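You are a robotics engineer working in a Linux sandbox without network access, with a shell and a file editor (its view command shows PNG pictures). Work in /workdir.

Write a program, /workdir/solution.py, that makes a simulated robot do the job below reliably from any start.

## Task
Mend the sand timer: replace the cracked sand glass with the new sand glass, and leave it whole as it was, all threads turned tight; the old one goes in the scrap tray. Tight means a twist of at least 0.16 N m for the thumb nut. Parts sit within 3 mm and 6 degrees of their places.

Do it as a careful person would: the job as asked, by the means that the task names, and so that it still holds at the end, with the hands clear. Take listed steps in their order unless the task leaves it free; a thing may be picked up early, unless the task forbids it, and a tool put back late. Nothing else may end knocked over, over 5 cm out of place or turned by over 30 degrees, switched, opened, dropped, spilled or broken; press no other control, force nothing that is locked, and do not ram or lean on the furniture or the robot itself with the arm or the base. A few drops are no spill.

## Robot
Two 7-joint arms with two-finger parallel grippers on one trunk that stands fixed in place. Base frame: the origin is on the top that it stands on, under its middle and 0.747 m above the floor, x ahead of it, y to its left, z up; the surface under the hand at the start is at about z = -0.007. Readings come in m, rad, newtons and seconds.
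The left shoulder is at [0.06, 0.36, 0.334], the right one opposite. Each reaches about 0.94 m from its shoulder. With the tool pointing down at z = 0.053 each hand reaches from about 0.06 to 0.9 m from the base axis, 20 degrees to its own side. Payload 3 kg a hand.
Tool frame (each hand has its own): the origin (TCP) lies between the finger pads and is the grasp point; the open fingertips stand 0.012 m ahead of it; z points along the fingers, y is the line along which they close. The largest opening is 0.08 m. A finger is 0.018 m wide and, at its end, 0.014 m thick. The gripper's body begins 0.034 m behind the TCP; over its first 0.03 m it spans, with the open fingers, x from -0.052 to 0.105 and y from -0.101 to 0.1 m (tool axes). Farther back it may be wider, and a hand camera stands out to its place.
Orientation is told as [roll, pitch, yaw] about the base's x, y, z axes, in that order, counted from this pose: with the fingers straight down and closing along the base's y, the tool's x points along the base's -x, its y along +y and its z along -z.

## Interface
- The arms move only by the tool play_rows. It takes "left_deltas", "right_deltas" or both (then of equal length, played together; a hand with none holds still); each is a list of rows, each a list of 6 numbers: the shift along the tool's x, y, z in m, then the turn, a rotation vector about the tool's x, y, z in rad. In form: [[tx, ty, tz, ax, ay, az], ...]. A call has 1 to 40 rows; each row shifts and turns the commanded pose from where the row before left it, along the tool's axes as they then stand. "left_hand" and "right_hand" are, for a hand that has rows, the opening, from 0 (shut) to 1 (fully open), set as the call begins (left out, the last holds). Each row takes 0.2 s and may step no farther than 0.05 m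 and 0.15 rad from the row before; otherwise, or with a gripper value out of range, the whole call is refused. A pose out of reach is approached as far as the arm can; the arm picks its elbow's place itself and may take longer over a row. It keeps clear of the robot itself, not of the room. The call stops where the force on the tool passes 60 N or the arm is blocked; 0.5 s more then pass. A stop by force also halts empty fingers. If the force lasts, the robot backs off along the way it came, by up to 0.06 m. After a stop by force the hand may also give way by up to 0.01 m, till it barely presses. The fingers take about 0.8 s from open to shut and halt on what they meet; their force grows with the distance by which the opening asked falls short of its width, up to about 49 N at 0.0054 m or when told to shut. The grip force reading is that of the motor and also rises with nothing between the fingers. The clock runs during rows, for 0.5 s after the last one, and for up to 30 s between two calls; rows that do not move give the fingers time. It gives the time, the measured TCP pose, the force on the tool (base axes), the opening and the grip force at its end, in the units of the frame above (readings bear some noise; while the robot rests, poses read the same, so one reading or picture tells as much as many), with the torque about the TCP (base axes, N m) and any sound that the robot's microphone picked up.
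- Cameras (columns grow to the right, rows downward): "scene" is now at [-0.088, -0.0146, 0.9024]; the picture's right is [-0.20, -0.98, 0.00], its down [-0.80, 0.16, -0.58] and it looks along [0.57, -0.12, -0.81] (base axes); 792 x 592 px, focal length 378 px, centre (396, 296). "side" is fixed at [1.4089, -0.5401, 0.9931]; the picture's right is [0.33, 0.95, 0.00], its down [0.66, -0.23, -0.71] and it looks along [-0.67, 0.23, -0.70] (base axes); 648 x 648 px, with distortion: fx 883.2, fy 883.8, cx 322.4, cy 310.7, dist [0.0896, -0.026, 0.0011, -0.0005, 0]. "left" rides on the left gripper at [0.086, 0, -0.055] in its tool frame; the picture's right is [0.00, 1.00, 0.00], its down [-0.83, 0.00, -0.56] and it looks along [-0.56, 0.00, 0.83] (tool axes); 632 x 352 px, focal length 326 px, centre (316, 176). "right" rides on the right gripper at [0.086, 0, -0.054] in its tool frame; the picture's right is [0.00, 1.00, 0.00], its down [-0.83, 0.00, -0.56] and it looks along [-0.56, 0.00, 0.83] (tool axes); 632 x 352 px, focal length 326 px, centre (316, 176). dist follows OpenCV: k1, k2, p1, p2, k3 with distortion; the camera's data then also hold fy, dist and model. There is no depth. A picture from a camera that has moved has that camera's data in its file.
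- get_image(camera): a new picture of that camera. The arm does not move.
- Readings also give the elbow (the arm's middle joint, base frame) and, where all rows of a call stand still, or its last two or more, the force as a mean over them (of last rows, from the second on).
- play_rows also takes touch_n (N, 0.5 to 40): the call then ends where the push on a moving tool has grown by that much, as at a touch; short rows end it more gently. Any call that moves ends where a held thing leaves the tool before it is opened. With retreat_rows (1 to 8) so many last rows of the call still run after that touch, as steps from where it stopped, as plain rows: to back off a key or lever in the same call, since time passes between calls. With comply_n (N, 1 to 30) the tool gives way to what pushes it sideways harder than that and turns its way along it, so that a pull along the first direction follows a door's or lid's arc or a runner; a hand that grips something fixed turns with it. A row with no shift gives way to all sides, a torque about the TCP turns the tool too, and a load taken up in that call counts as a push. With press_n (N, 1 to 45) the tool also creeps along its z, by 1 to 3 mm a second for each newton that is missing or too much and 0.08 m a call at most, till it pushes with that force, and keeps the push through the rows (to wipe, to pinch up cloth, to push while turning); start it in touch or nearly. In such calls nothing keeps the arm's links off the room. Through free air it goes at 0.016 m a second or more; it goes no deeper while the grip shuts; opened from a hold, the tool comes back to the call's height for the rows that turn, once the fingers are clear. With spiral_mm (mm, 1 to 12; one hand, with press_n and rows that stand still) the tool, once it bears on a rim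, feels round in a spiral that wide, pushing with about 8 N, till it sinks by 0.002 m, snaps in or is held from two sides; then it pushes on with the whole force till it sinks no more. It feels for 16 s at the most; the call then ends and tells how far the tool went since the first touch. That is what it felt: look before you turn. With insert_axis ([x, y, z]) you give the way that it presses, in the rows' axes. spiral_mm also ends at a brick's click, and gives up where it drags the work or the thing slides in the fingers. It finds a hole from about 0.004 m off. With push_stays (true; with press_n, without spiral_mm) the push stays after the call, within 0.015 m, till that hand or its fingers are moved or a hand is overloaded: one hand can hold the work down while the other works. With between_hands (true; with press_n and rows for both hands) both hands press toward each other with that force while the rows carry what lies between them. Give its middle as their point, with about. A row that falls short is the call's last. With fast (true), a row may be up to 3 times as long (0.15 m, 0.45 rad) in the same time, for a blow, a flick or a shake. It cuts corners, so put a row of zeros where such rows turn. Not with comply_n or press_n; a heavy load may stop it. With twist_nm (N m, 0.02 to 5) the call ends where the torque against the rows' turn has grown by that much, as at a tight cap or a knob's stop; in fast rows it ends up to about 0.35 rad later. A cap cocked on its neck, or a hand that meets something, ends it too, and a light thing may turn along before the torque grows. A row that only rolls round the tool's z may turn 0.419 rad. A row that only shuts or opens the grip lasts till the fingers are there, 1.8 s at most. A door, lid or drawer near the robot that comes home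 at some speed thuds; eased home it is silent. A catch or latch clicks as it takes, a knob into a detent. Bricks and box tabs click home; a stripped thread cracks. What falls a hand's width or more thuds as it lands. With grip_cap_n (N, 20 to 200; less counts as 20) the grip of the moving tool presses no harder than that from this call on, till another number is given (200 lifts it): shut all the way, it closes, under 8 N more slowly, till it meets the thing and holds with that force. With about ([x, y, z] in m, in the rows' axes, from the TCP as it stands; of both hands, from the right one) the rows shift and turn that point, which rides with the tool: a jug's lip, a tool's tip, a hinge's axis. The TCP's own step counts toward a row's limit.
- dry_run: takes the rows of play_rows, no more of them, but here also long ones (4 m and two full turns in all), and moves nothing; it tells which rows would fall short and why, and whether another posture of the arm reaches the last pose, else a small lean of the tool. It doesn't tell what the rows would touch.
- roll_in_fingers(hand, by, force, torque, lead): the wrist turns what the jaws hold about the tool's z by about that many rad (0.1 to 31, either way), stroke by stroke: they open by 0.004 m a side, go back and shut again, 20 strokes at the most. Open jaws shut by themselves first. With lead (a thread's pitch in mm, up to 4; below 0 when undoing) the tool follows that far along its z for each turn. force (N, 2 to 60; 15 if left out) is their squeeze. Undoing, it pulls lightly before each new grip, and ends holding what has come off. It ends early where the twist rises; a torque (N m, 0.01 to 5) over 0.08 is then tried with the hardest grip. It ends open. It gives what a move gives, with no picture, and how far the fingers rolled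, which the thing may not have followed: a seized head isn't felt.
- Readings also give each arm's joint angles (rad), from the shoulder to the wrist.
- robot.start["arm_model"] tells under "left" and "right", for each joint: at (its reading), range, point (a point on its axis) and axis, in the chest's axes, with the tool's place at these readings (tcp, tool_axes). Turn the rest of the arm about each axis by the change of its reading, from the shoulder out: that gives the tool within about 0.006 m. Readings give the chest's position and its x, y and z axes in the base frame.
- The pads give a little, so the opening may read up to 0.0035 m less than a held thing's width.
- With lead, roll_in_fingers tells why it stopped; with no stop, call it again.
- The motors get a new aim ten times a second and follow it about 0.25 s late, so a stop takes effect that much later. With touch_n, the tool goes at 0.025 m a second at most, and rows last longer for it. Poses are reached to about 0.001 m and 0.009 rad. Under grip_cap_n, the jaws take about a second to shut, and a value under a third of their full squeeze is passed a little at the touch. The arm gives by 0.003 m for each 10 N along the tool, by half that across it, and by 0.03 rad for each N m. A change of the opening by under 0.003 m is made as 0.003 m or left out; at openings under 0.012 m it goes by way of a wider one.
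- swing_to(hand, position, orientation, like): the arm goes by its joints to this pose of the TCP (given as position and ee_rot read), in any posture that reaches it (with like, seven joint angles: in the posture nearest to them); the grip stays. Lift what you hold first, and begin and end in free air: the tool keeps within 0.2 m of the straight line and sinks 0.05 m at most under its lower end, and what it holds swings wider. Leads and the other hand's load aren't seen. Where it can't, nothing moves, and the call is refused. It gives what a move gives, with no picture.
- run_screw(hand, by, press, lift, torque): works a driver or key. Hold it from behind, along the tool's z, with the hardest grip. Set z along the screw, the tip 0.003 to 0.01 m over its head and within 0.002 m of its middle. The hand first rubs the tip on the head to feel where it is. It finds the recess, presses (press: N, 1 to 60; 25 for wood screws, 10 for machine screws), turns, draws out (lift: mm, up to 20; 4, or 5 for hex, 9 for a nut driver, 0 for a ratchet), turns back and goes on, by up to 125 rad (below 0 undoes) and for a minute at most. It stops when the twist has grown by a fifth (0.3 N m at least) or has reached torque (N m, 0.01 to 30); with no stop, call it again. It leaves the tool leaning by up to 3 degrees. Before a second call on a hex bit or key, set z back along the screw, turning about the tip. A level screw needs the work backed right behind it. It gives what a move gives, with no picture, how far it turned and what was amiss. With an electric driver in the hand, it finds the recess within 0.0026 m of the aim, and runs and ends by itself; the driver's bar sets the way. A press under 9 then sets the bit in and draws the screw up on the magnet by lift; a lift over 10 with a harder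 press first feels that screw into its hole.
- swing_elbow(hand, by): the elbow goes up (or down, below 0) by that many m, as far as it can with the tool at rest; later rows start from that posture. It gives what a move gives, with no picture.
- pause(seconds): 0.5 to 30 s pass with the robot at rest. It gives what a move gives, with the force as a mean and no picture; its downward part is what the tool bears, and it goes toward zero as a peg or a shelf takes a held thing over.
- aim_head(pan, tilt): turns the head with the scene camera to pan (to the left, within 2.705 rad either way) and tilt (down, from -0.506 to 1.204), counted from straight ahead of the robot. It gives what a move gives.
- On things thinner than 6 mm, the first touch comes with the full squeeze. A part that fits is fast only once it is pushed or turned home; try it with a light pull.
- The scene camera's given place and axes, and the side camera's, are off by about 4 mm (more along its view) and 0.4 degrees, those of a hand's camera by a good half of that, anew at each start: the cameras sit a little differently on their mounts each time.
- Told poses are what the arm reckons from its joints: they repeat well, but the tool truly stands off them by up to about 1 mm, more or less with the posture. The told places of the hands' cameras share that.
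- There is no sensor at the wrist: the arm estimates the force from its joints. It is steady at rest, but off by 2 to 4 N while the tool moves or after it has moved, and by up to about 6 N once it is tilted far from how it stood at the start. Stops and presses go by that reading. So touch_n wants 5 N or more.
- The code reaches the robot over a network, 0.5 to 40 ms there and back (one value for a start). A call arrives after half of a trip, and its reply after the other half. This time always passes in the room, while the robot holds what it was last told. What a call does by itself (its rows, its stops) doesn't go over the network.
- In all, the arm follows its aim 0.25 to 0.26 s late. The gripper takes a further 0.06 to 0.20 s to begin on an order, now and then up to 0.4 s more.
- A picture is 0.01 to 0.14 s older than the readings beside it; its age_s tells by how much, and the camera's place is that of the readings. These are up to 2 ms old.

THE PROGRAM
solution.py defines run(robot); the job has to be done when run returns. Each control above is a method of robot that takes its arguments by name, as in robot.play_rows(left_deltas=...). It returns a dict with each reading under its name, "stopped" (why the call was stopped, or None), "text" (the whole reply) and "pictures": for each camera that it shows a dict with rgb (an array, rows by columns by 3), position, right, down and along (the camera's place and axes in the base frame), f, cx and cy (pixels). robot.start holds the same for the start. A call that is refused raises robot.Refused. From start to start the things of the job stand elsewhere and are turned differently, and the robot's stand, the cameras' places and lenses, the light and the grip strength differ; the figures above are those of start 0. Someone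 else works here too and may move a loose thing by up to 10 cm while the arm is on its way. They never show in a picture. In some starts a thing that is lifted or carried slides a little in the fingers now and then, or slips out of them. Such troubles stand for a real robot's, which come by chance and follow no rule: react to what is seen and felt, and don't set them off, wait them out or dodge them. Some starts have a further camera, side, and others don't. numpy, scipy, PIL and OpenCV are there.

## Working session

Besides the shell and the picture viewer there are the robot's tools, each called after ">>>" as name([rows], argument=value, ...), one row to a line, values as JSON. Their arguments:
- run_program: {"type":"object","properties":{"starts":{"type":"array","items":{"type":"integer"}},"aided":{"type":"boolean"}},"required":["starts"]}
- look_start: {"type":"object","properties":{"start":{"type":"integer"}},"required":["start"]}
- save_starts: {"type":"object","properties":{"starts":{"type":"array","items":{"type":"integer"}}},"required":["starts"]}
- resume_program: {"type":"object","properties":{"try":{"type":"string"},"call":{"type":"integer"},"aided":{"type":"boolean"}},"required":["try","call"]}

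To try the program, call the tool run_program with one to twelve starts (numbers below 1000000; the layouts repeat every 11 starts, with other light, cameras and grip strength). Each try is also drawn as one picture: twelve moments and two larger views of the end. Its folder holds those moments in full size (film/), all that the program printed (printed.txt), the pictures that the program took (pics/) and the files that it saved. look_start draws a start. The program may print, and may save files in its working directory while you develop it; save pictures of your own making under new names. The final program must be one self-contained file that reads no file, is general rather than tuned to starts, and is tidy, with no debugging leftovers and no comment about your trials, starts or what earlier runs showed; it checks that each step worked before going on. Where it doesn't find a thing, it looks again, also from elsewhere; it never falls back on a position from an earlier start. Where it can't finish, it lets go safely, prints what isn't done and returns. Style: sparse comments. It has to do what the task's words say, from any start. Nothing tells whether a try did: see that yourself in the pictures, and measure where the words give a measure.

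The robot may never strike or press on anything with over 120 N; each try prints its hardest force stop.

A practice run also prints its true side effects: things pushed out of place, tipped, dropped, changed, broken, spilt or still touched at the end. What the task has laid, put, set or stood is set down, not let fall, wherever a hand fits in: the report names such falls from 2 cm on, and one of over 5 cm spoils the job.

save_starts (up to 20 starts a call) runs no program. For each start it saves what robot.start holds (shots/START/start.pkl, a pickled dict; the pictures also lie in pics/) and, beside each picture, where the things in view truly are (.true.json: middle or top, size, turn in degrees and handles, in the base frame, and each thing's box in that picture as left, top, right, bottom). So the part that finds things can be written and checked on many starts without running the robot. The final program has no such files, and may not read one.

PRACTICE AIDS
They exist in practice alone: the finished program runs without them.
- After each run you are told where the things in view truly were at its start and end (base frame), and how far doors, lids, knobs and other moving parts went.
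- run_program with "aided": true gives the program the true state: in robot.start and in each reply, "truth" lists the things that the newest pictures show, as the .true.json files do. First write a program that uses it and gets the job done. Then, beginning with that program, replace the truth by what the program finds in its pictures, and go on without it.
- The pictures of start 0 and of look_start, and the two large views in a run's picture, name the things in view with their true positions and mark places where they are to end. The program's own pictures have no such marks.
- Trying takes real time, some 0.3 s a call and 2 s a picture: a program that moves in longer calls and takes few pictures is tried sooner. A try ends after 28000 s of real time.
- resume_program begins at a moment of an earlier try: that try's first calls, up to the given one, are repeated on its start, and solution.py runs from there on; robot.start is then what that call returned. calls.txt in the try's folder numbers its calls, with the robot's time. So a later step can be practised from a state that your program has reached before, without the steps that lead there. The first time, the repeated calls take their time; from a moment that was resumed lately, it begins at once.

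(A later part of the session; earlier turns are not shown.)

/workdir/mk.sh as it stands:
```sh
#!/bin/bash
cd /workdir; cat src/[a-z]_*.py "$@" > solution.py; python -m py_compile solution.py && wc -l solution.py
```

```bash
cd /workdir && cat src/h_fallen.py; cat dev/tail.py dev/inject.py dev/m_full.py; cat dev/t_mc.py
```

```text
    # -------- parts that have fallen

    def look_round(self, p, height):
        """Pictures of a place from four sides."""
        self.use(p)
        arm, views = self.arm, []
        arm.jaws(Arm.SPAN)
        back = 0.27 * (self.bench.z + height - p[2])
        for twist in np.array([2.2, 0.8, -0.8, -2.2]) * math.copysign(1, arm.twist(arm.aim)):
            self.travel(self.raised(self.overlooking(arm.twisted(p, twist).apply(np.array([-back, 0, 0])), twist, height)))
            views.append(self.look())
        return views

    def others(self, part):
        """Points on everything else that is known to stand on the table."""
        things = [t for t in self.things if t is not part and self.where(t) is not None]
        return np.concatenate([self.where(t).apply(t.skin) for t in things])

    def hunt(self, part, views, places):
        """The score and likeliest pose of a loose part, whichever way up; places are (middle, radius) of level areas."""
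        middle = UP * part.height / 2
        solids, taken = moved(DISC if part is self.plate else part.solids, -middle), cKDTree(self.others(part))
        skin, compass = part.skin - middle, yaws(TURN, 0.2 if part.height > 0.1 else 0.53)

        def pulled(pose):
            for spread in (0.008, 0.004):
                pose = refine(views, solids, pose, [0.004, 0.004, spread, 0.2, 0.2, 0])[0]
            return pose

        def score(pose):
            scores = np.array([view.score(solids, pose) for view in views])
            if part in self.nuts or part is self.cup:
                core, around = pose.p + ring(0.005), pose.p + ring(part.radius + 0.008)
                scores += np.clip([view.yellowness(core) - view.yellowness(around) for view in views], 0, 0.3) - 0.1
            return np.sort(scores) @ [0, 0.2, 0.4, 0.4] - 3 * max((taken.query(pose.apply(skin))[0] < 0.004).mean() - 0.5, 0)

        def evidence(pose):
            return sum((view.hits(solids, pose) - 0.25).sum() for view in views)

        found = []
        for level, radius in places:
            for tilt in part.rests:
                lean = turn_y(math.radians(tilt))
                rest = level - UP * (skin @ lean[2]).min()
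                turns, rises = ([R @ lean for R in compass], [0.003]) if tilt % 180 else ([lean], [0, 0.004, 0.008])
                poses = sweep(views, solids, rest, radius, turns, rises, views[0].camera.p[2] - rest[2], 0.4 if tilt else 0.18)[0]
                found += [pulled(pose) for _, pose in poses[:5]] or [Pose(rest, lean)]
        best = max(found, key=score)
        top = score(best)
        near = [pose for pose in found if np.linalg.norm(pose.p - best.p) < 0.02]
        if part in self.nuts:
            near += [pulled(Pose(best.p, R @ turn_y(math.pi / 2))) for R in compass]
        for _ in range(2):
            best = max(near, key=evidence)
            near += [pulled(best @ Pose(UP * k * part.height / 5 * (part.height < 0.1), turn_y(math.pi))) for k in (-1, 0, 1)]
        return top, max(near, key=evidence) @ upright(-middle)

    def locate(self, part, radius):
        """Search in and round the place where a part was last, then make sure of it from nearer by."""
        last = self.where(part).p * FLAT + UP * self.bench.z
        part.pose = upright(last)
        self.fitted.pop(part, None)
        ledges = [(self.frame.pose.p + UP * z, 0.06) for z in part.ledges]
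        around = (last + ring(0.2, count=6)).clip([0.28, -0.7, -1], [0.8, 0.7, 1])
        for centre, radius in [(last, radius)] + [(centre, 0.2) for centre in around]:
            score, pose = self.hunt(part, self.look_round(centre, 0.26), [(centre, radius)] + ledges * (radius > 0.1))
            if score > 0.8 * part.sure:
                skin = pose.apply(part.skin)
                level = np.r_[pose.apply(UP * part.height / 2)[:2], skin[:, 2].min()]
                views = self.look_round(level, skin[:, 2].max() + 0.11 - self.bench.z)
                score, pose = self.hunt(part, views, [(level - UP * 0.003, 0.015)])
                if score > 1.2 * part.sure:
                    return pose
        raise Stuck(f"the {part.name} is nowhere to be seen")

    def seated(self, part):
        off = self.frame.pose.local(part.pose.apply(np.outer([0, part.grip], UP))) - part.seat
        if np.abs(off[:, :2]).max() < 0.004 and -0.003 < off[0, 2] < 0.012 and part.pose.tilt < 0.4:
            self.fitted[part] = off[0, 2] if off[0, 2] > 0.002 else 0.0
        return part in self.fitted

    def handy(self, part):
        """Whether a part stands upright where it can be taken in the usual way."""
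        if part.pose.tilt * max(part.radius, part.height / 2) > 0.003:
            return False
        p = part.pose.p
        part.pose = upright(np.r_[p[:2], self.bench.z] if p[2] < self.bench.z + 0.002 else p)
        self.use(p, self.frame.pose.p)
        self.arm.jaws(max(part.opening, 0.035) + 0.003)
        return 0.28 < self.arm.reach(p) < 0.77 and self.margin(self.roomiest(p + UP * part.grip, ANY_HEADING, part), part) > 0

    def landings(self, part, held):
        """Hand poses over the table from which a held part comes to stand or lie, as (cost, pose, tilt), best first."""
        options, rests = [], np.radians([0, -90, 90, 180])
        tipping = np.abs(np.abs(np.sin(rests)) * math.pi / 2 - math.atan2(part.width, part.height)) - 0.07
        for lean in np.radians(range(-50, 75, 5)):
            hand = Pose(np.zeros(3), turn_y(lean))
            load = hand @ held
            foot = load.apply(part.skin)[:, 2].min()
            low = min(foot, self.arm.fingertips(hand, 0)[:, 2].min(), hand.apply(Arm.PALM)[:, 2].min() - 0.003)
            if foot - low < 0.013:
                off = np.abs(wrap(math.atan2(load.R[0, 2], load.R[2, 2]) - rests)) / tipping
                costs = off + 3 * off ** 6 + [0, 2, 2.2, 5.5] + (0.3 if lean > 0 else 1) * lean ** 2 + 40 * (foot - low)
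                options.append((costs, Pose(-np.r_[load.apply(UP * part.height / 2)[:2], low], hand.R)))
        return sorted((min(((costs[k], pose, rest) for costs, pose in options), key=FIRST) for k, rest in enumerate(rests)), key=FIRST)

    def holds(self, part, cramped):
        """The ways to grip a part across its axis, best first. Where it is cramped, the hand may stand off to one side
        with the jaws wide open, and a nut is round enough to be gripped as if it stood."""
        arm, others, hulls = self.arm, self.others(part), self.obstacles(part)
        pose = Pose(part.pose.p, turn_z(math.atan2(*part.pose.R[1::-1, 2])) @ turn_y(part.pose.tilt))
        floor = np.clip(pose.apply(part.skin)[:, 2].min(), self.bench.z, self.bench.z + 0.014)
        if cramped and part in self.nuts:
            pose = upright(pose.apply(UP * part.height / 2) - UP * part.height / 2)

        def penalty(hand, opening):
            body = arm.body(hand)
            room = min(arm.room(hand, opening, others), body[:, 2].min() - floor,
                       4 * (arm.fingertips(hand, opening)[:, 2].min() - floor + 0.002),
                       self.bench.clearance(body, [], 0) + 0.008, self.bench.clearance(body[len(Arm.PALM):], hulls, 0.004))
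            again = sum(np.linalg.norm(hand.p - old.p) < 0.01 and np.abs(hand.R - old.R).max() < 0.4 for old in self.missed)
            return math.inf if room < -0.001 else (600 * max(0.005 - room, 0) + 2 * again + 2.5 * (not arm.at_ease(hand))
                                                   + 0.5 * hand.tilt ** 2 + 0.05 * abs(arm.twist(hand)))

        found = []
        for height, width, slant in part.girths:
            opening = Arm.SPAN if cramped else width + 0.014
            sides = np.unique(np.array([-1, 0, 1]) * ((opening - width) / 2 - 0.005) * cramped)
            for pitch in np.radians(range(-slant, slant + 1, 5)):
                grip = Pose(UP * height, turn_y(pitch)) @ upright(UP * 0.006)
                hands = [pose @ Pose(np.zeros(3), R) @ grip @ Pose(np.array([0, y, 0]), np.eye(3)) for R in yaws(TURN, 0.262) for y in sides]
                hands = [hand for hand in hands if hand.tilt < 0.9 and abs(arm.twist(hand)) < Arm.TWIST + 0.25 * cramped]
                if hands and arm.room(grip, width + 0.003, part.skin) > 0:
                    cost = self.landings(part, grip.inverse())[0][0]
                    found += [Hold(cost + penalty(hand, opening), hand, width, opening, grip.inverse()) for hand in hands]
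        return sorted((hold for hold in found if hold.cost < math.inf), key=FIRST)

    def approach(self, hand):
        """The nearest pose back along the hand's axis at which the arm is clear of everything."""
        for distance in np.arange(0.04, 0.3, 0.02):
            ready = hand @ upright(UP * distance)
            if self.clearance(ready) > 0.01:
                break
        return ready

    def best_hold(self, part, arms):
        for cramped in (False, True):
            for arm in arms:
                self.switch_to(arm)
                for hold in self.holds(part, cramped)[:200]:
                    if arm.reaches(hold.hand) and arm.reaches(self.approach(hold.hand)):
                        return hold
        raise Stuck(f"the {part.name} can't be gripped as it lies")

    def pick_up(self, part, hold):
        """Take a part however it lies, coming along the hand's axis."""
        arm, hand = self.arm, hold.hand
        arm.jaws(hold.opening)
        ready = self.approach(hand)
        self.travel(ready)
        if arm.lower(hand, hand.R[:, 2]) > 0.004 or abs(arm.jaws(0.0) - hold.width) > 0.008:
            arm.jaws(hold.opening)
            self.missed.append(hand)
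        else:
            arm.load, arm.held = part, hold.held
        arm.shift(ready.p - hand.p, math.ceil(np.linalg.norm(ready.p - hand.p) / 0.006))

    def lay_down(self, part):
        """Set a part down in a roomy place: upright if the hold on it allows, else lying ready for a hold that does."""
        arm, plans = self.arm, []
        for cost, stance, tilt in self.landings(part, arm.held):
            lying = 1 < abs(tilt) < 2
            plans.append((cost + 0.5, [stance], lying))
            if lying:
                across = Pose(np.array([-part.height / 4, 0, 0.025]), turn_y(-0.35))
                plans.append((cost, [stance, upright([0, 0, 0], math.pi * (tilt > 0)) @ across], lying))
        for cost, stances, lying in sorted(plans, key=FIRST):
            spot = cost < 8 and self.free_place(part, self.obstacles(self.board if lying else None), stances, lying)
            if spot:
                break
        else:
            raise Stuck(f"there is no room for the {part.name}")
        hand = spot @ stances[0]
        self.travel(Pose(hand.p + UP * 0.045, hand.R))
        arm.lower(Pose(hand.p - UP * 0.004, hand.R))
        part.pose, arm.load = arm.pose @ arm.held, None
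        arm.jaws(arm.read("opening") + 0.016)
        arm.shift(UP * 0.06, 6)

    def recover(self, part):
        """Find a part that has gone astray, and bring it to stand where it can be taken; the arms take turns at it."""
        for attempt in range(9):
            radius = 0.06 if self.arm.load else 0.2
            if self.arm.load:
                self.lay_down(part)
            part.pose = self.locate(part, radius)
            if part is self.old and part.pose.R[:, 2] @ turn_z(self.arm.bearing(part.pose.p)) @ [-0.2, 0, 1] < 0:
                part.pose = part.pose @ Pose(UP * part.height, turn_y(math.pi))
            if self.seated(part) or self.handy(part):
                part.astray = False
                return
            self.use(part.pose.p)
            arms = sorted(self.arms, key=lambda arm: arm is self.arm, reverse=attempt % 4 < 2)
            self.pick_up(part, self.best_hold(part, arms))
        raise Stuck(f"the {part.name} can't be set upright")


# ================= development only
import json, traceback, time, pickle
LOG = open('log.txt', 'w')
def fm(v, k=1000, d=1): return '[' + ','.join('%.*f' % (d, x * k) for x in np.ravel(v)) + ']'
def show(x):
    if isinstance(x, Pose): return fm(x.p) + 'y%.1f' % math.degrees(x.yaw) + ('t%.1f' % math.degrees(x.tilt) if x.tilt > 0.002 else '')
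    if isinstance(x, Thing): return x.name
    if isinstance(x, (float, np.floating)): return '%.4g' % x
    if isinstance(x, np.ndarray): return fm(x)
    if isinstance(x, (tuple, list)): return '(' + ' '.join(show(y) for y in x[:6]) + ')'
    if isinstance(x, View): return 'view%d' % getattr(x, 'n', 0)
    if isinstance(x, Arm): return x.side
    if callable(x): return getattr(x, '__name__', 'f')
    return str(x)[:60]
DEPTH = [0]
def log(*a): print(' ' * DEPTH[0] + ' '.join(map(str, a)), file=LOG, flush=True)
ARM_MODEL = {'left': {'at': [0.551, 0.21869, 0.06754, 1.58563, -0.01484, 1.3371, 0.61959], 'range': [[-2.86234, 2.86234], [-1.72788, 1.72788], [-2.86234, 2.86234], [0.10472, 3.03687], [-2.86234, 2.86234], [-0.57596, 3.12414], [-3.64774, 2.07694]], 'point': [[0.06, 0.36, 0.0], [0.06, 0.36, 0.0], [0.1184, 0.3241, 0.3085], [0.184, 0.2773, 0.2906], [0.5042, 0.05, 0.2822], [0.5042, 0.05, 0.2822], [0.5758, -0.0012, 0.1753]], 'axis': [[0.0, 0.0, -1.0], [0.5236, 0.852, 0.0], [-0.1849, 0.1136, -0.9762], [0.5785, 0.8155, -0.0146], [-0.7916, 0.5657, 0.231], [0.5814, 0.8136, -0.0002], [-0.0003, 0.0005, 1.0]], 'slides': [False, False, False, False, False, False, False], 'tcp': [0.5758, -0.0013, 0.0753], 'tool_axes': [[-1.0, 0.0008, -0.0003], [0.0008, 1.0, -0.0005], [0.0003, -0.0005, -1.0]]}, 'right': {'at': [-0.17279, -0.58713, -0.05829, 2.45254, -0.03386, 1.27514, -0.21328], 'range': [[-2.86234, 2.86234], [-1.72788, 1.72788], [-2.86234, 2.86234], [0.10472, 3.03687], [-2.86234, 2.86234], [-0.57596, 3.12414], [-3.64774, 2.07694]], 'point': [[0.06, -0.36, 0.0], [0.06, -0.36, 0.0], [-0.1125, -0.3299, 0.2631], [-0.0457, -0.3464, 0.3087], [0.3363, -0.4313, 0.2759], [0.3363, -0.4313, 0.2759], [0.4224, -0.4498, 0.169]], 'axis': [[0.0, 0.0, 1.0], [0.1719, 0.9851, 0.0], [-0.5457, 0.0953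, 0.8325], [0.2194, 0.9751, 0.0323], [0.9354, -0.2009, -0.2909], [0.2099, 0.9777, -0.0001], [0.0005, -0.0002, -1.0]], 'slides': [False, False, False, False, False, False, False], 'tcp': [0.4225, -0.4498, 0.069], 'tool_axes': [[-1.0, -0.0017, -0.0005], [-0.0017, 1.0, -0.0002], [0.0005, -0.0002, -1.0]]}}
class Spy:
    def __init__(s, robot): s.r, s.start, s.Refused, s.n, s.truth, s.t, s.pics = robot, {'arm_model': ARM_MODEL, **robot.start}, robot.Refused, 0, None, 0, []
    def __getattr__(s, name):
        def call(**k):
            o = getattr(s.r, name)(**k); s.n += 1; s.t = o.get('time_s', s.t)
            s.truth = o.get('truth', s.truth)
            if name == 'play_rows':
                h = 'left' if 'left_deltas' in k else 'right'; rows = np.array(k[h + '_deltas'])
                ex = {a: b for a, b in k.items() if 'deltas' not in a}
                L = [l for l in o['text'].split('\n') if not l.startswith(('right', 'chest', 'head', 'left', 'time', 'stops so'))]
                log('.', s.n, 't%.0f' % s.t, h[0], len(rows), fm(rows[:, :3].sum(0)), '%.2f' % rows[:, 5].sum(), *['%s=%s' % (a[-5:], show(b)) for a, b in ex.items()], '> p', fm(o[h + '_position']), fm(o[h + '_ee_rot'], 57.3), 'F', fm(o[h + '_ft_force'], 1), 'Tz%.2f' % o[h + '_ft_torque'][2], 'H', fm(o[('left' if h == 'right' else 'right') + '_ft_force'], 1), 'q', fm(o[h + '_joint angles'][:3], 1, 2), 'o%.1f' % (o[h + '_opening'] * 1000), 'g%.0f' % o[h + '_gripper_force'], *[l[:110] for l in L])
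            else:
                s.pics.append(dict(n=s.n, name=name, truth=s.truth))
                log('.', s.n, name, o['text'][:200]) if name == 'dry_run' else log('.', s.n, name, *list(k.values())[:1], fm(o[k['hand'] + '_joint angles'], 1, 2) + str(o['stopped'] or '') if name == 'swing_to' else ' '.join('%s%sy%g%s' % (t['name'][:5], fm(t['centre'], d=0), t['yaw'], 't%g' % t['tilt'] if t.get('tilt') else '') for t in s.truth or [] if 'yaw' in t and 'centre' in t and t['name'][:7] not in ('timer l', 'scrap t', 'spares ')))
            return o
        return call
def trace(cls, name, pre=False, extra=None):
    f = getattr(cls, name)
    def g(self, *a, **k):
        if pre: log('>', name, *map(show, a))
        DEPTH[0] += pre
        try: r = f(self, *a, **k)
        finally: DEPTH[0] -= pre
        if not pre or r is not None: log('=', name, *map(show, a), '->', show(r), extra(self, *a) if extra else '')
        return r
    setattr(cls, name, g)
for name in 'steadied look_round survey calibrate seek take park scrap fit unscrew screw_on start_nut turn_timer tighten loosen let_go recover locate pick_up lay_down leave inspect'.split():
    if hasattr(Job, name): trace(Job, name, True)
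NAMES = {'timer': ('timer frame', 0.0853, 90), 'top plate': ('top plate', 0.013, 90), 'new glass': ('new sand glass', 0.058, 0), 'cracked glass': ('cracked sand glass', 0.058, 0), 'thumb nut': ('thumb nut', 0.01, 0), 'cup': ('cup', 0.0055, 0)}
def true_of(job, thing, near=None):
    name, dz, dy = NAMES.get('thumb nut' if 'nut' in thing.name else thing.name, (thing.name, 0, 0))
    c = [t for t in job.robot.truth or [] if name in t['name'] and 'centre' in t]
    if not c: return None
    near = job.where(thing).p if near is None else near
    t = min(c, key=lambda t: np.linalg.norm(np.array(t['centre']) - near))
    return upright(np.array(t['centre']) - UP * dz, math.radians(t['yaw'] + dy)), t.get('tilt', 0)
def terr(job, thing=None, pose=None):
    thing = thing or job.frame; pose = pose or job.where(thing); t = true_of(job, thing, pose.p)
    return 'ERR%sy%.1f t%g' % (fm(pose.p - t[0].p), math.degrees(wrap(pose.yaw - t[0].yaw, thing.period or 1e-9)), t[1]) if t else ''
LAST = [0, 0]
_search = search
def search(*a, **k):
    r = _search(*a, **k); LAST[:] = r[0] if r else (0, 0); return r
trace(Job, 'recognise', extra=lambda s, v, t, *a: 's%.2f %s' % (LAST[0], show(t.pose)))
trace(Job, 'pinpoint', extra=lambda s, t, *a: show(t.pose) + ' ' + terr(s, t))
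trace(Job, 'gauge', extra=lambda s, *a: 'held ' + show(s.arm.held) + (lambda t: ' TRUE ' + fm(s.arm.pose.local(t[0].p)) + 't%g' % t[1] if t else '')(true_of(s, s.arm.load, s.arm.pose.p)))
trace(Job, 'follow', extra=lambda s, n, *a: 's%.2f rise %.2f nut %s %s' % (LAST[0], s.fitted[n] * 1000, show(s.where(n)), terr(s)))
for name in 'feel_table spot_from_afar set_down grasp nut_rise lift_nut offset seated handy'.split():
    if hasattr(Job, name): trace(Job, name)
trace(Arm, 'lower')
_fp = Job.free_place
def free_place(s, part, h, st=(), *a):
    r = _fp(s, part, h, st, *a); log('= free_place', part.name, show(list(st)), show(r)); return r
Job.free_place = free_place
_play = Arm.play
def play(self, rows, **k):
    try: return _play(self, rows, **k)
    finally: log('~', fm(self.pose.p - self.aim.p))
Arm.play = play
def run(robot):
    spy = Spy(robot); job = Job(spy); t0 = time.time()
    try:
        main(job)
        print('done', spy.n, 'calls', spy.t, 's')
    except Exception as e:
        log(traceback.format_exc()); print('FAILED', spy.n, spy.t, repr(e)[:200], traceback.format_exc().strip().split('\n')[-4].strip()[-60:])
    log('mounts', *[fm(a.mount.p) + fm(Rotation.from_matrix(a.mount.R).as_rotvec(), 57.3, 2) for a in job.arms], 'real', time.time() - t0)
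    json.dump(spy.pics, open('pics.json', 'w'))
    json.dump({a.side: [a.mount.p.tolist(), a.mount.R.tolist()] for a in job.arms}, open('mounts.json', 'w'))
def main(job):
    try: job.mend()
    finally: job.persist(job.unload); job.persist(job.leave); print(job.undone(), [round(t, 2) for t in job.twists.values()])

RNG = np.random.default_rng()
DROP = dict(delay=None, t0=None)
_play2 = Arm.play
def play(self, rows, **k):
    rows = list(rows)
    if self.load and DROP['delay'] is not None and not k:
        t, z = self.robot.t, self.pose.p[2]
        DROP.setdefault('z', z)
        for i, row in enumerate(rows):
            if DROP['t0'] is None and z > DROP['z'] + 0.02: DROP['t0'] = t
            if DROP['t0'] is not None and t >= DROP['t0'] + DROP['delay']:
                DROP.update(delay=None, t0=None); DROP.pop('z')
                if i: _play2(self, rows[:i])
                load, self.load = self.load, None
                log('INJECTED DROP', load.name)
                _play2(self, [self.STILL], **{self.side + '_hand': min(1, (self.read('opening') + 0.005) / 0.08)})
                _play2(self, rows[i:i + 2] + [[0, 0, 0.012, 0, 0, 0]])
                _play2(self, [self.STILL], **{self.side + '_hand': 0.0})
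                self.load = load
                if self.read('opening') > 0.01: log('DID NOT DROP'); raise Trouble('no drop')
                DROP['mine'] = 1
                raise Dropped
            t += 0.2; z += row[2]
    return _play2(self, rows, **k)
Arm.play = play
_look = Arm.look
def look(self):
    v = _look(self); v.n = self.robot.n; v.truth = self.robot.truth; return v
Arm.look = look
def tp(p): return None if p is None else (np.array(p.p), np.array(p.R))
def save_case(job, part, views, places, found=None):
    d = dict(part=part.name, places=places, z=job.bench.z, poses={t.name: tp(t.pose) for t in job.things}, fitted={t.name: r for t, r in job.fitted.items()}, found=tp(found),
             views=[dict(n=v.n, camera=tp(v.camera), hand=tp(v.hand), covered=np.packbits(v.covered), truth=v.truth) for v in views], side=job.arm.side,
             room=np.float32(job.bench.room), heights=np.float32(job.bench.heights))
    pickle.dump(d, open('case%04d.pkl' % job.robot.n, 'wb'))
def true_fallen(job, part, views, near):
    name = NAMES['thumb nut' if 'nut' in part.name else part.name][0]
    c = [t for v in views for t in v.truth or [] if name in t['name'] and 'centre' in t]
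    if part in job.nuts:
        others = [job.where(n).apply(UP * 0.01) for n in job.nuts if n is not part]
        c = [t for t in c if min(np.linalg.norm(o - t['centre']) for o in others) > 0.008]
    return min(c, key=lambda t: np.linalg.norm(near - t['centre'])) if c else None
_hunt = Job.hunt
def hunt(job, part, views, places):
    t0 = time.time(); s, pose = _hunt(job, part, views, places); save_case(job, part, views, places, pose)
    m = pose.apply(UP * part.height / 2); t = true_fallen(job, part, views, m) or dict(centre=[0, 0, 0], tilt=-1); rel = job.frame.pose.local(np.array(t['centre']))
    line = '%s s%.2f e%.1f t%d/%d r%d z%d' % (part.name[:5], s, 1000 * np.linalg.norm(m - t['centre']), math.degrees(pose.tilt), t['tilt'], 1000 * np.hypot(*rel[:2]), 1000 * rel[2])
    log('HUNT', len(places), line, '%ds' % (time.time() - t0))
    if len(places) == 1: print(line.replace(' s0.',' s'), end='; ')
    return s, pose
Job.hunt = hunt
import builtins
def print(*a, **k):
    if str(a[0]).startswith('Mishap') and not k:
        log(*a)
        if 'slipped' in a[0] and DROP.pop('mine', 0): return
        return builtins.print('M:' + a[0][12:90], end='; ')
    builtins.print(*a, **k)
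SEEN = set()
_carry = Job.carry
def carry(job, part, put, to):
    if (part, put.__name__) not in SEEN and not part.astray:
        SEEN.add((part, put.__name__)); DROP.pop('z', None)
        DROP.update(delay=RNG.uniform(1.5, 5) if RNG.random() < (0.6 if part in job.nuts else 1) else None, t0=None)
    try: return _carry(job, part, put, to)
    finally: DROP.update(delay=None)
Job.carry = carry
for _n in ('park', 'fit', 'scrap', 'start_nut'): getattr(Job, _n).__name__ = _n
exec(open('/workdir/dev/surv.py').read())
import time,os
def files():
    F={}
    for f in sorted(glob.glob('/workdir/runs/0[24]*/pics/00[3-6]_scene.png')): F[int(f.split('_start')[1].split('/')[0])]=f
    return F
def cache(n):
    f=files()[n]; job=surveyed(n,f); return f,[tuple(t.pose) for t in (job.frame,job.tray,job.new,job.board)]
def scene(n):
    f,P=pickle.load(open('/workdir/dev/surv2.pkl','rb'))[n]; job=Job(Fake(n%11))
    for t,p in zip((job.frame,job.tray,job.new,job.board),P): t.pose=Pose(*p)
    job.bench=Bench(lv(f),job.frame.pose.p); job.bench.map_out([job.frame,job.tray],job.new,job.board)
    job.retire=lambda a:None; job.calibrate=lambda:None
    for a in job.arms: a.jaws=lambda o,a=a: job.readings.update({a.side+'_opening':o})
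    job.use(job.frame.pose.p,job.tray.pose.p); return job
def parkall(job,parts):
    for p in parts:
        job.fitted.pop(p); job.put=lambda part,place,h: setattr(part,'pose',upright(place)); job.park(p)
def best(job,part,k):
    job.use(part.pose.p)
    try: return job.best_hold(part,sorted(job.arms,key=lambda a:a is job.arm,reverse=k%4<2))
    except Stuck: return None
def story(job,part):
    s=''
    for k in range(6):
        if part.pose.tilt<0.05 and job.handy(part): return s+'.'
        o=best(job,part,k)
        if not o: return s+'X'
        arm=job.arm; arm.load,arm.held=part,o.held; got=[]
        def stop(h): got.append(h); raise KeyError
        job.travel=stop
        try: job.lay_down(part)
        except KeyError: pass
        except Stuck: arm.load=None; return s+'R'
        arm.load=None; P=got[0]@o.held; a=P.R[:,2]; t=round(P.tilt/(math.pi/2))*math.pi/2
        R=turn_z(math.atan2(a[1],a[0]))@turn_y(t); m=P.apply(UP*part.height/2)-R[:,2]*part.height/2
        part.pose=Pose(np.r_[m[:2],job.bench.z-(part.skin@R[2]).min()],R); s+=arm.side[0]
    return s+'L'
def one(n):
    rng=np.random.default_rng(n+SEED); job=scene(n); out=[]; main=job.arm; t0=time.time(); job.put=lambda part,place,h: setattr(part,'pose',upright(place))
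    for part,before,tilts in ((job.nuts[0],[],(0,0,90,90,180)),(job.cup,job.nuts[1:]+[job.plate],(0,0,180)),(job.old,[],(90,90,90,68)),(job.new,[],(90,90,90,68))):
        job.arm=main; parkall(job,before); job.fitted.pop(part,0); r=[]
        if part in (job.old,job.new): to=(job.tray if part is job.old else job.new).pose.p
        else: job.park(part); to=part.pose.p
        for tilt in tilts:
            job.frame.pose=upright(job.frame.pose.p,rng.uniform(0,6.28))
            while True:
                R=turn_z(rng.uniform(0,6.28))@turn_y(math.radians(tilt)); p=job.frame.pose.p+np.r_[rng.uniform(-.2,.2,2),-(part.skin@R[2]).min()]
                sk=Pose(p,R).apply(part.skin); g=np.linalg.norm((sk-job.frame.pose.p)[:,:2],axis=1).min()-0.058
                if 0<g<0.025 and unit((sk.mean(0)-job.frame.pose.p)*FLAT)@unit((to-job.frame.pose.p)*FLAT)>0.6 and cKDTree(job.others(part)).query(sk)[0].min()>0.001 and job.bench.heights[job.bench.index(sk)].max()<0.03: break
            part.pose=Pose(p,R); job.arm=main; r.append('%d/%d%s'%(tilt,g*1000,story(job,part)))
        out.append(' '.join(r)); job.fitted[part]=0; part.pose=None; job.arm=main
        if part is job.old: job.fitted.pop(part); part.pose=job.tray.pose
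        elif part is not job.new: parkall(job,[part])
    return '%d: %s (%ds)'%(n,' | '.join(out),time.time()-t0)
SEED=0
if __name__=='__main__':
    from multiprocessing import Pool
    with Pool(2) as P:
        if not os.path.exists('/workdir/dev/surv2.pkl'): pickle.dump(P.map(cache,range(11)),open('/workdir/dev/surv2.pkl','wb'))
        for l in P.imap(one,range(11)): print(l,flush=True)
```

```bash
cd /workdir && cp -r src dev/src_v7 && ./mk.sh dev/tail.py dev/inject.py
```

```text
1895 solution.py
```

>>> run_program(starts=[33,35,38,40], aided=true)

```text
start 33: the program ran to its end; ended at 1513 s after 1008 calls; force stops 0; side effects: none; picture: runs/047_start33/film.png
truly, at the start (base frame, m): timer frame middle [0.501, -0.275, 0.078], turned 107.0 degrees; new sand glass middle [0.351, 0.007, 0.059], turned 42.0 degrees; top plate middle [0.501, -0.275, 0.157], turned 107.0 degrees; thumb nut middle [0.458, -0.288, 0.164], turned 107.0 degrees; thumb nut middle [0.534, -0.306, 0.164], turned 107.0 degrees; thumb nut middle [0.511, -0.232, 0.164], turned 107.0 degrees; cracked sand glass middle [0.501, -0.275, 0.081], turned 107.0 degrees; scrap tray top [0.726, -0.397, -0.003], turned 141.0 degrees; timer leaflet middle [0.331, -0.377, 0.126], turned 131.0 degrees; spares board middle [0.322, 0.069, 0.0], turned 137.0 degrees
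truly, at the end (base frame, m): timer frame middle [0.512, -0.249, 0.078], turned 32.0 degrees; new sand glass middle [0.511, -0.249, 0.081], turned -32.0 degrees; top plate middle [0.513, -0.248, 0.157], turned 32.0 degrees; thumb nut middle [0.433, -0.239, 0.005], turned 110.0 degrees; thumb nut middle [0.28, 0.26, 0.003], turned -116.0 degrees; thumb nut middle [0.557, -0.247, 0.164], turned 48.0 degrees; cracked sand glass middle [0.726, -0.396, 0.055], turned 43.0 degrees; scrap tray top [0.726, -0.397, -0.003], turned 141.0 degrees
M:timer is lost from sight; M:timer can't be made out; M:timer can't be made out; M:second thumb nut isn't seen on its stud; secon s67 e1.4 t89/90 r79 z11; ["the first thumb nut hasn't been tightened", "the second thumb nut hasn't been tightened", "the third thumb nut hasn't been tightened"] []
FAILED 1006 1512.6 Stuck("the second thumb nut can't be gripped as it lies") ~~~~~~~~~~~~~~^^^^^^^^^^^^

start 35: the program ran to its end; ended at 1746 s after 1218 calls; force stops 0; side effects: none; picture: runs/047_start35/film.png
truly, at the start (base frame, m): timer frame middle [0.363, 0.07, 0.081], turned 110.0 degrees; new sand glass middle [0.436, 0.281, 0.062], turned -157.0 degrees; top plate middle [0.363, 0.07, 0.159], turned 110.0 degrees; thumb nut middle [0.321, 0.055, 0.166], turned 110.0 degrees; thumb nut middle [0.398, 0.041, 0.166], turned 110.0 degrees; thumb nut middle [0.371, 0.114, 0.166], turned 110.0 degrees; cracked sand glass middle [0.363, 0.07, 0.084], turned 110.0 degrees; scrap tray top [0.39, -0.261, 0.0], turned 54.0 degrees; spares board middle [0.472, 0.321, 0.003], turned 75.0 degrees
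truly, at the end (base frame, m): timer frame middle [0.364, 0.07, 0.081], turned 110.0 degrees; new sand glass middle [0.363, 0.07, 0.084], turned -47.0 degrees; top plate middle [0.363, 0.07, 0.159], turned 109.0 degrees; thumb nut middle [0.321, 0.055, 0.166], turned -105.0 degrees; thumb nut middle [0.398, 0.041, 0.166], turned 138.0 degrees; thumb nut middle [0.372, 0.114, 0.166], turned 10.0 degrees; cracked sand glass middle [0.391, -0.26, 0.058], turned -45.0 degrees; scrap tray top [0.39, -0.261, 0.0], turned 54.0 degrees; polishing cloth middle [0.35, 0.616, 0.023], its own corners [[0.365, 0.6, -0.003], [0.334, 0.709, 0.004], [0.324, 0.558, 0.048], [0.322, 0.499, -0.003]], 19% lying open
[] [0.37, 0.41, 0.36]
done 1218 calls 1745.6 s

start 38: the program ran to its end; ended at 1715 s after 1210 calls; force stops 0; side effects: none; picture: runs/047_start38/film.png
truly, at the start (base frame, m): timer frame middle [0.472, -0.207, 0.081], turned 170.0 degrees; new sand glass middle [0.343, 0.013, 0.061], turned 110.0 degrees; top plate middle [0.472, -0.207, 0.159], turned 170.0 degrees; thumb nut middle [0.465, -0.251, 0.166], turned 170.0 degrees; thumb nut middle [0.514, -0.191, 0.166], turned 170.0 degrees; thumb nut middle [0.437, -0.178, 0.166], turned 170.0 degrees; cracked sand glass middle [0.472, -0.207, 0.083], turned 170.0 degrees; scrap tray top [0.754, -0.346, -0.001], turned 108.0 degrees; timer leaflet middle [0.278, -0.292, 0.128], turned 137.0 degrees
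truly, at the end (base frame, m): timer frame middle [0.472, -0.209, 0.081], turned 170.0 degrees; new sand glass middle [0.473, -0.209, 0.083], turned 173.0 degrees; top plate middle [0.472, -0.209, 0.159], turned 171.0 degrees; thumb nut middle [0.465, -0.253, 0.166], turned 123.0 degrees; thumb nut middle [0.515, -0.193, 0.166], turned 103.0 degrees; thumb nut middle [0.438, -0.18, 0.166], turned 158.0 degrees; cracked sand glass middle [0.756, -0.346, 0.057], turned 61.0 degrees; scrap tray top [0.754, -0.346, -0.001], turned 108.0 degrees
[] [0.37, 0.34, 0.33]
done 1210 calls 1715.1 s

start 40: the program ran to its end; ended at 1947 s after 1348 calls; force stops 0; side effects: none; picture: runs/047_start40/film.png
truly, at the start (base frame, m): timer frame middle [0.499, 0.13, 0.081], turned 133.0 degrees; new sand glass middle [0.411, 0.318, 0.061], turned -158.0 degrees; top plate middle [0.499, 0.13, 0.159], turned 133.0 degrees; thumb nut middle [0.466, 0.099, 0.166], turned 133.0 degrees; thumb nut middle [0.542, 0.117, 0.166], turned 133.0 degrees; thumb nut middle [0.488, 0.174, 0.166], turned 133.0 degrees; cracked sand glass middle [0.499, 0.13, 0.083], turned 133.0 degrees; scrap tray top [0.49, -0.223, -0.001], turned 104.0 degrees; scrap tray middle [0.49, -0.223, 0.01], turned 104.0 degrees; spares board middle [0.44, 0.363, 0.002], turned 88.0 degrees
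truly, at the end (base frame, m): timer frame middle [0.499, 0.131, 0.081], turned 134.0 degrees; new sand glass middle [0.5, 0.132, 0.083], turned -24.0 degrees; top plate middle [0.499, 0.131, 0.159], turned 133.0 degrees; thumb nut middle [0.466, 0.1, 0.166], turned 71.0 degrees; thumb nut middle [0.542, 0.119, 0.166], turned 101.0 degrees; thumb nut middle [0.488, 0.175, 0.166], turned 83.0 degrees; cracked sand glass middle [0.491, -0.224, 0.057], turned -45.0 degrees; scrap tray top [0.49, -0.223, -0.001], turned 104.0 degrees; polishing cloth middle [0.338, 0.627, 0.023], its own corners [[0.353, 0.612, -0.004], [0.319, 0.72, 0.004], [0.312, 0.569, 0.048], [0.311, 0.51, -0.004]], 19% lying open
M:first thumb nut doesn't go onto its stud; first s87 e2.8 t0/0 r246 z9; first s95 e2.6 t0/0 r246 z9; M:first thumb nut stands too close to something; first s94 e2.4 t0/0 r180 z9; first s90 e2.7 t0/0 r246 z9; first s95 e3.0 t0/0 r246 z9; [] [0.35, 0.37, 0.36]
done 1348 calls 1946.5 s
```

```bash
cd /workdir && cat v/l.sh v/pic.py; grep -n "Mishap\|^> \|^ > " runs/047_start33/log.txt | tail -40
```

```text
#!/bin/bash
# run_start fromline toline [filter]
sed -n "$2,$3p" /workdir/runs/$1/log.txt | grep -v "^ *~" | grep -v "${4:-NOTHING}" | sed -e 's/^ *//; s/ get_image .*/ img/; s/ q \[[^]]*\]//; s/(view0 view0)//; s/view0 //; s/<lambda> //; s/stopped in row \([0-9]*\) ([a-z]* hand): the force on the tool changed.*/TOUCH\1/; s/thumb nut /n/g; s/^\. \([0-9]*\) t[0-9]* [rl] [0-9]* \[[^]]*\] [-0-9.]* /\1 /; s/> p //; s/uch_n=5 //; s/  */ /g' | cut -c1-${W:-150}
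import json,glob
def pic(run,n):
    P=[p for p in json.load(open(f'/workdir/runs/{run}/pics.json')) if p['name']=='get_image']
    F=sorted((f for f in glob.glob(f'/workdir/runs/{run}/pics/*.png') if not f.split('/')[-1].startswith('000_')),key=lambda f:int(f.split('/')[-1].split('_')[0]))
    assert len(P)==len(F),(len(P),len(F))
    i=min(range(len(P)),key=lambda i:abs(P[i]['n']-n)); return F[i],P[i]
if __name__=='__main__':
    import sys; from mont import mont
    ns=list(map(int,sys.argv[3:])); mont([pic(sys.argv[1],n)[0] for n in ns],int(sys.argv[2]),'/tmp/m.png',1,[str(pic(sys.argv[1],n)[1]['n']) for n in ns])
1131:> take top plate
1162:> park top plate
1185: > let_go
1197:> take cup
1224:> park cup
1249: > let_go
1261:> take cracked glass
1289:> scrap cracked glass
1319: > let_go
1331:> take new glass
1364:> fit new glass
1390: > let_go
1402:> take cup
1433:> fit cup
1460: > let_go
1484:> take top plate
1513:> fit top plate
1543: > let_go
1555:> screw_on first thumb nut
1556: > take first thumb nut
1586: > start_nut first thumb nut
1756:> screw_on second thumb nut
1757: > take second thumb nut
1793: > start_nut second thumb nut
1845:Mishap: the timer is lost from sight
1850:> screw_on second thumb nut
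1870: > seek timer
1890: > seek timer
1918: > seek timer
1926:Mishap: the timer can't be made out
1931:> screw_on second thumb nut
1947: > seek timer
1969: > seek timer
1993: > seek timer
2004:Mishap: the timer can't be made out
2013:> screw_on second thumb nut
2030:Mishap: the second thumb nut isn't seen on its stud
2035:> screw_on second thumb nut
2036: > recover second thumb nut
2129:> leave
```

```bash
cd /workdir && grep -n "Mishap\|^> \|^ > " runs/047_start40/log.txt | sed -n 20,80p
```

```text
857:> park second thumb nut
883: > let_go
895:> take third thumb nut
896: > unscrew third thumb nut
1122:> park third thumb nut
1146: > let_go
1158:> take top plate
1195:> park top plate
1219: > let_go
1231:> take cup
1262:> park cup
1286: > let_go
1298:> take cracked glass
1329:> scrap cracked glass
1358: > let_go
1370:> take new glass
1400:> fit new glass
1424: > let_go
1436:> take cup
1462:> fit cup
1489: > let_go
1501:> take top plate
1533:> fit top plate
1561: > let_go
1573:> screw_on first thumb nut
1574: > take first thumb nut
1605: > start_nut first thumb nut
1625:Mishap: the first thumb nut doesn't go onto its stud
1630:> screw_on first thumb nut
1631: > recover first thumb nut
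1697: > take first thumb nut
1720:Mishap: the first thumb nut stands too close to something
1725:> screw_on first thumb nut
1726: > recover first thumb nut
1868: > take first thumb nut
1897: > start_nut first thumb nut
2071:> screw_on second thumb nut
2072: > take second thumb nut
2101: > start_nut second thumb nut
2276:> screw_on third thumb nut
2277: > take third thumb nut
2308: > start_nut third thumb nut
2485:> steadied third thumb nut g -1
2486: > turn_timer -1.881
2557: > tighten third thumb nut <lambda>
2598:> steadied second thumb nut g -1
2599: > turn_timer 0.2203
2665: > tighten second thumb nut <lambda>
2716:> steadied first thumb nut g -1
2717: > turn_timer 2.314
2781: > tighten first thumb nut <lambda>
2822:> turn_timer 1.805
2860:> leave
```

```bash
cd /workdir && W=230 v/l.sh 047_start33 1756 1850; grep -n "get_image" runs/047_start33/log.txt | awk -F: '$1>1756 && $1<1870' | cut -c1-330
```

```text
> screw_on second thumb nut
> take second thumb nut
814 _hand=0.4375 [562.3,-270.5,213.5] [0.0,0.2,-170.0] F [0.3,0.6,-3.7] Tz-0.16 H [-0.2,0.0,0.8] o35.0 g0
815 [562.2,-270.3,215.3] [0.0,0.2,-170.0] F [0.1,1.6,-3.6] Tz-0.15 H [-0.3,-0.1,0.8] o35.0 g0
816 [223.1,218.2,248.6] [0.1,-0.1,30.9] F [1.5,-1.0,-1.5] Tz-0.11 H [-0.3,-0.1,0.9] o35.0 g0
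817 [223.5,218.3,248.9] [-0.1,-0.1,30.9] F [0.7,-0.2,-0.9] Tz-0.12 H [-0.2,-0.1,0.9] o35.0 g0
818 [223.5,218.3,248.8] [-0.1,-0.1,30.9] F [0.7,-0.2,-0.9] Tz-0.13 H [-0.2,-0.1,0.8] o35.0 g0
819 [223.5,218.3,248.8] [-0.1,-0.1,30.9] F [0.7,-0.2,-1.0] Tz-0.13 H [-0.1,0.0,0.8] o35.0 g0
. 820 img
= recognise view820 second n0.008 -> True s0.72 [221.6,220.6,-6.8]y-176.3
821 [223.5,218.3,248.8] [-0.1,-0.1,30.9] F [0.7,-0.1,-0.9] Tz-0.13 H [-0.2,-0.1,0.9] o35.0 g0
822 [223.5,218.3,248.8] [-0.1,-0.1,30.9] F [0.8,-0.3,-0.9] Tz-0.12 H [-0.4,-0.2,0.9] o35.0 g0
. 823 swing_to right [1.22,0.25,0.08,1.97,-0.02,0.93,-1.57]
824 [221.9,220.5,69.8] [-0.1,-0.2,164.9] F [-0.7,-0.4,-2.5] Tz-0.05 H [-0.4,-0.1,0.7] o35.0 g0
. 825 img
= pinpoint second nstation -> (view820 view825) [221.4,220.3,-6.8]y-176.3 ERR[1.4,0.3,0.2]y-0.0 t0
826 [221.7,220.3,29.7] [-0.1,-0.1,164.9] F [-0.4,0.0,-0.6] Tz0.05 H [-0.4,-0.2,0.7] o35.0 g0
827 [221.5,220.0,9.6] [-0.1,-0.1,164.9] F [-0.3,1.3,-0.3] Tz-0.06 H [-0.5,-0.2,0.8] o35.0 g0
= lower [221.4,220.3,9.7]y165.0 -> -0.0001 
828 _hand=0 [221.5,220.0,9.7] [-0.1,-0.1,164.9] F [-0.1,1.2,-0.3] Tz-0.06 H [-0.4,-0.3,0.8] o22.4 g44
= grasp second n-> True 
829 [221.7,220.0,33.6] [-0.1,-0.1,164.9] F [-0.1,0.4,-3.3] Tz-0.15 H [-0.4,-0.2,0.7] o22.4 g44
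830 [221.7,220.1,53.4] [-0.1,-0.2,164.9] F [-1.1,0.8,-3.7] Tz-0.20 H [-0.3,-0.2,0.8] o22.4 g44
> start_nut second thumb nut
831 [221.4,219.9,59.2] [-0.1,-0.2,164.9] F [-0.1,1.0,-3.3] Tz-0.14 H [-0.5,-0.4,0.7] o22.4 g44
832 [505.7,-218.5,205.7] [0.1,0.0,107.8] F [0.6,1.8,-3.1] Tz-0.11 H [-0.1,-0.4,0.6] o22.4 g44
. 833 swing_to right [0.33,-0.04,-0.02,2.48,-0.00,0.70,-1.57]
. 834 img
= recognise view834 timer 0.008 -> True s0.71 [517.9,-267.0,-6.8]y-4.2
835 [498.3,-226.2,205.3] [0.1,0.0,106.9] F [0.3,1.0,-2.5] Tz-0.05 H [-0.2,-0.5,0.8] o22.4 g44
. 836 img
= recognise view836 timer 0.008 -> True s0.65 [517.8,-273.7,-6.8]y4.6
837 [491.9,-236.1,205.7] [0.1,0.0,106.0] F [0.2,1.7,-4.0] Tz-0.06 H [-0.2,-0.3,0.7] o22.4 g44
. 838 img
= recognise view838 timer 0.008 -> True s0.72 [518.3,-278.3,-6.8]y10.4
839 [488.9,-243.9,205.0] [0.0,0.2,-165.2] F [0.0,1.2,-1.1] Tz-0.17 H [-0.3,-0.3,0.8] o22.4 g44
840 [488.9,-244.2,206.1] [0.0,0.2,-164.7] F [-0.5,0.6,-2.4] Tz-0.18 H [-0.3,-0.4,0.7] o22.4 g44
. 841 img
= pinpoint timer -> (view838 view841) [518.1,-278.0,-6.8]y9.9 ERR[0.1,-17.0,0.5]y21.9 t0
. 842 img
= gauge -> None held [0.8,-0.3,-15.7]y18.8t0.1 TRUE [0.9,-0.4,-16.1]t0
843 [489.5,-243.5,183.0] [0.0,0.2,-164.7] F [-0.2,1.1,0.0] Tz-0.02 H [-0.2,-0.5,0.7] o22.4 g44
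844 [489.5,-243.6,183.0] [0.0,0.2,-164.7] F [-0.2,0.9,-0.2] Tz-0.02 H [-0.3,-0.5,0.8] o22.4 g44
845 [490.7,-243.6,182.7] [0.0,0.2,-164.7] F [-0.1,1.5,-0.2] Tz0.01 H [-0.3,-0.3,0.9] o22.4 g44
846 [490.3,-243.8,173.1] [0.0,0.2,-164.7] F [-0.7,0.7,0.6] Tz-0.03 H [-0.3,-0.4,0.8] o22.4 g45
= lower [490.1,-243.6,173.0]y-164.9t0.1 -> 8.824e-05 
847 [490.3,-243.8,173.2] [0.0,0.2,-164.7] F [-0.7,1.0,0.5] Tz-0.02 H [-0.3,-0.4,0.9] o22.4 g44
848 [490.4,-243.2,171.2] [-0.1,0.1,-74.5] F [-0.8,0.6,-1.3] Tz-0.11 H [-0.3,-0.4,0.8] o22.4 g44
849 [490.4,-243.2,171.2] [-0.1,0.1,-74.6] F [-0.5,0.2,-1.0] Tz-0.08 H [-0.2,-0.5,0.8] o22.4 g44
850 _hand=0.3625 [490.4,-243.3,171.2] [-0.1,0.1,-75.1] F [-0.2,-0.5,-1.1] Tz-0.12 H [-0.2,-0.5,0.9] o29.4 g0 heard: thud
. 851 img
= offset view851 second n[490.4,-243.3,159.6]y0.0 -> [2.5,-2.0,0.0] 
852 _hand=0.275 [490.4,-243.3,171.1] [-0.1,0.1,-75.1] F [0.0,-0.4,-0.9] Tz-0.12 H [-0.3,-0.4,0.9] o22.4 g0
853 _hand=0.3625 [490.4,-243.3,171.1] [-0.1,0.1,-75.1] F [0.0,-0.4,-0.9] Tz-0.11 H [-0.4,-0.3,0.8] o29.4 g0
. 854 img
= offset view854 second n[490.4,-243.3,159.6]y0.0 -> [2.0,-1.0,0.0] 
855 [489.8,-243.2,175.8] [-0.1,-0.1,-164.5] F [-0.4,0.5,-0.7] Tz-0.10 H [-0.2,-0.5,0.8] o29.4 g0
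. 856 img
Mishap: the timer is lost from sight
857 [489.8,-243.2,175.7] [-0.1,-0.1,-164.7] F [-0.5,0.7,-0.7] Tz-0.09 H [-0.2,-0.4,0.8] o29.4 g0
858 [489.4,-243.0,220.6] [-0.2,-0.1,-164.7] F [1.8,-0.1,-2.5] Tz-0.11 H [-0.2,-0.3,0.8] o29.4 g0
> screw_on second thumb nut
1770:  . 820 get_image right timer[518,-261,78]y18 new s[519,-261,81]y-46 top p[519,-261,157]y18 thumb[220,220,3]y-86 thumb[280,260,3]y-116 thumb[562,-270,164]y34 crack[726,-396,55]y43
1779:  . 825 get_image right timer[518,-261,78]y18 new s[519,-261,81]y-46 top p[519,-261,157]y18 thumb[220,220,3]y-86 thumb[280,260,3]y-116 thumb[562,-270,164]y34 crack[726,-396,55]y43
1799:  . 834 get_image right timer[518,-261,78]y18 new s[519,-261,81]y-46 top p[519,-261,157]y18 thumb[504,-217,199]y-143 thumb[280,260,3]y-116 thumb[562,-270,164]y34 crack[726,-396,55]y43
1803:  . 836 get_image right timer[518,-261,78]y18 new s[519,-261,81]y-46 top p[519,-261,157]y18 thumb[498,-225,199]y-144 thumb[280,260,3]y-116 thumb[562,-270,164]y34 crack[726,-396,55]y43
1807:  . 838 get_image right timer[518,-261,78]y18 new s[519,-261,81]y-46 top p[519,-261,157]y18 thumb[491,-235,199]y-145 thumb[280,260,3]y-116 thumb[562,-270,164]y34 crack[726,-396,55]y43
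1813:  . 841 get_image right timer[518,-261,78]y18 new s[519,-261,81]y-46 top p[519,-261,157]y18 thumb[488,-244,200]y-56 thumb[280,260,3]y-116 thumb[562,-270,164]y34 crack[726,-396,55]y43
1815:  . 842 get_image right timer[518,-261,78]y18 new s[519,-261,81]y-46 top p[519,-261,157]y18 thumb[488,-244,200]y-56 thumb[280,260,3]y-116 thumb[562,-270,164]y34 crack[726,-396,55]y43
1834:  . 851 get_image right timer[526,-292,78]y18 new s[526,-291,81]y-46 top p[526,-293,157]y18 thumb[475,-242,6]y55t131 thumb[280,260,3]y-116 thumb[570,-302,164]y34 crack[726,-396,55]y43
1840:  . 854 get_image right timer[526,-292,78]y18 new s[526,-291,81]y-46 top p[526,-293,157]y18 thumb[452,-236,6]y116t131 thumb[280,260,3]y-116 thumb[570,-302,164]y34 crack[726,-396,55]y43
1844:  . 856 get_image right timer[512,-249,78]y32 new s[511,-249,81]y-32 top p[513,-248,157]y32 thumb[433,-239,5]y110t90 thumb[280,260,3]y-116 thumb[557,-247,164]y48 crack[726,-396,55]y43
1857: . 862 get_image right timer[512,-249,78]y32 new s[511,-249,81]y-32 top p[513,-248,157]y32 thumb[433,-239,5]y110t90 thumb[280,260,3]y-116 thumb[557,-247,164]y48 crack[726,-396,55]y43
1861: . 864 get_image right timer[512,-249,78]y32 new s[511,-249,81]y-32 top p[513,-248,157]y32 thumb[433,-239,5]y110t90 thumb[280,260,3]y-116 thumb[557,-247,164]y48 crack[726,-396,55]y43
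1869: . 868 get_image right timer[512,-249,78]y32 new s[511,-249,81]y-32 top p[513,-248,157]y32 thumb[433,-239,5]y110t90 thumb[280,260,3]y-116 thumb[557,-247,164]y48 crack[726,-396,55]y43
```

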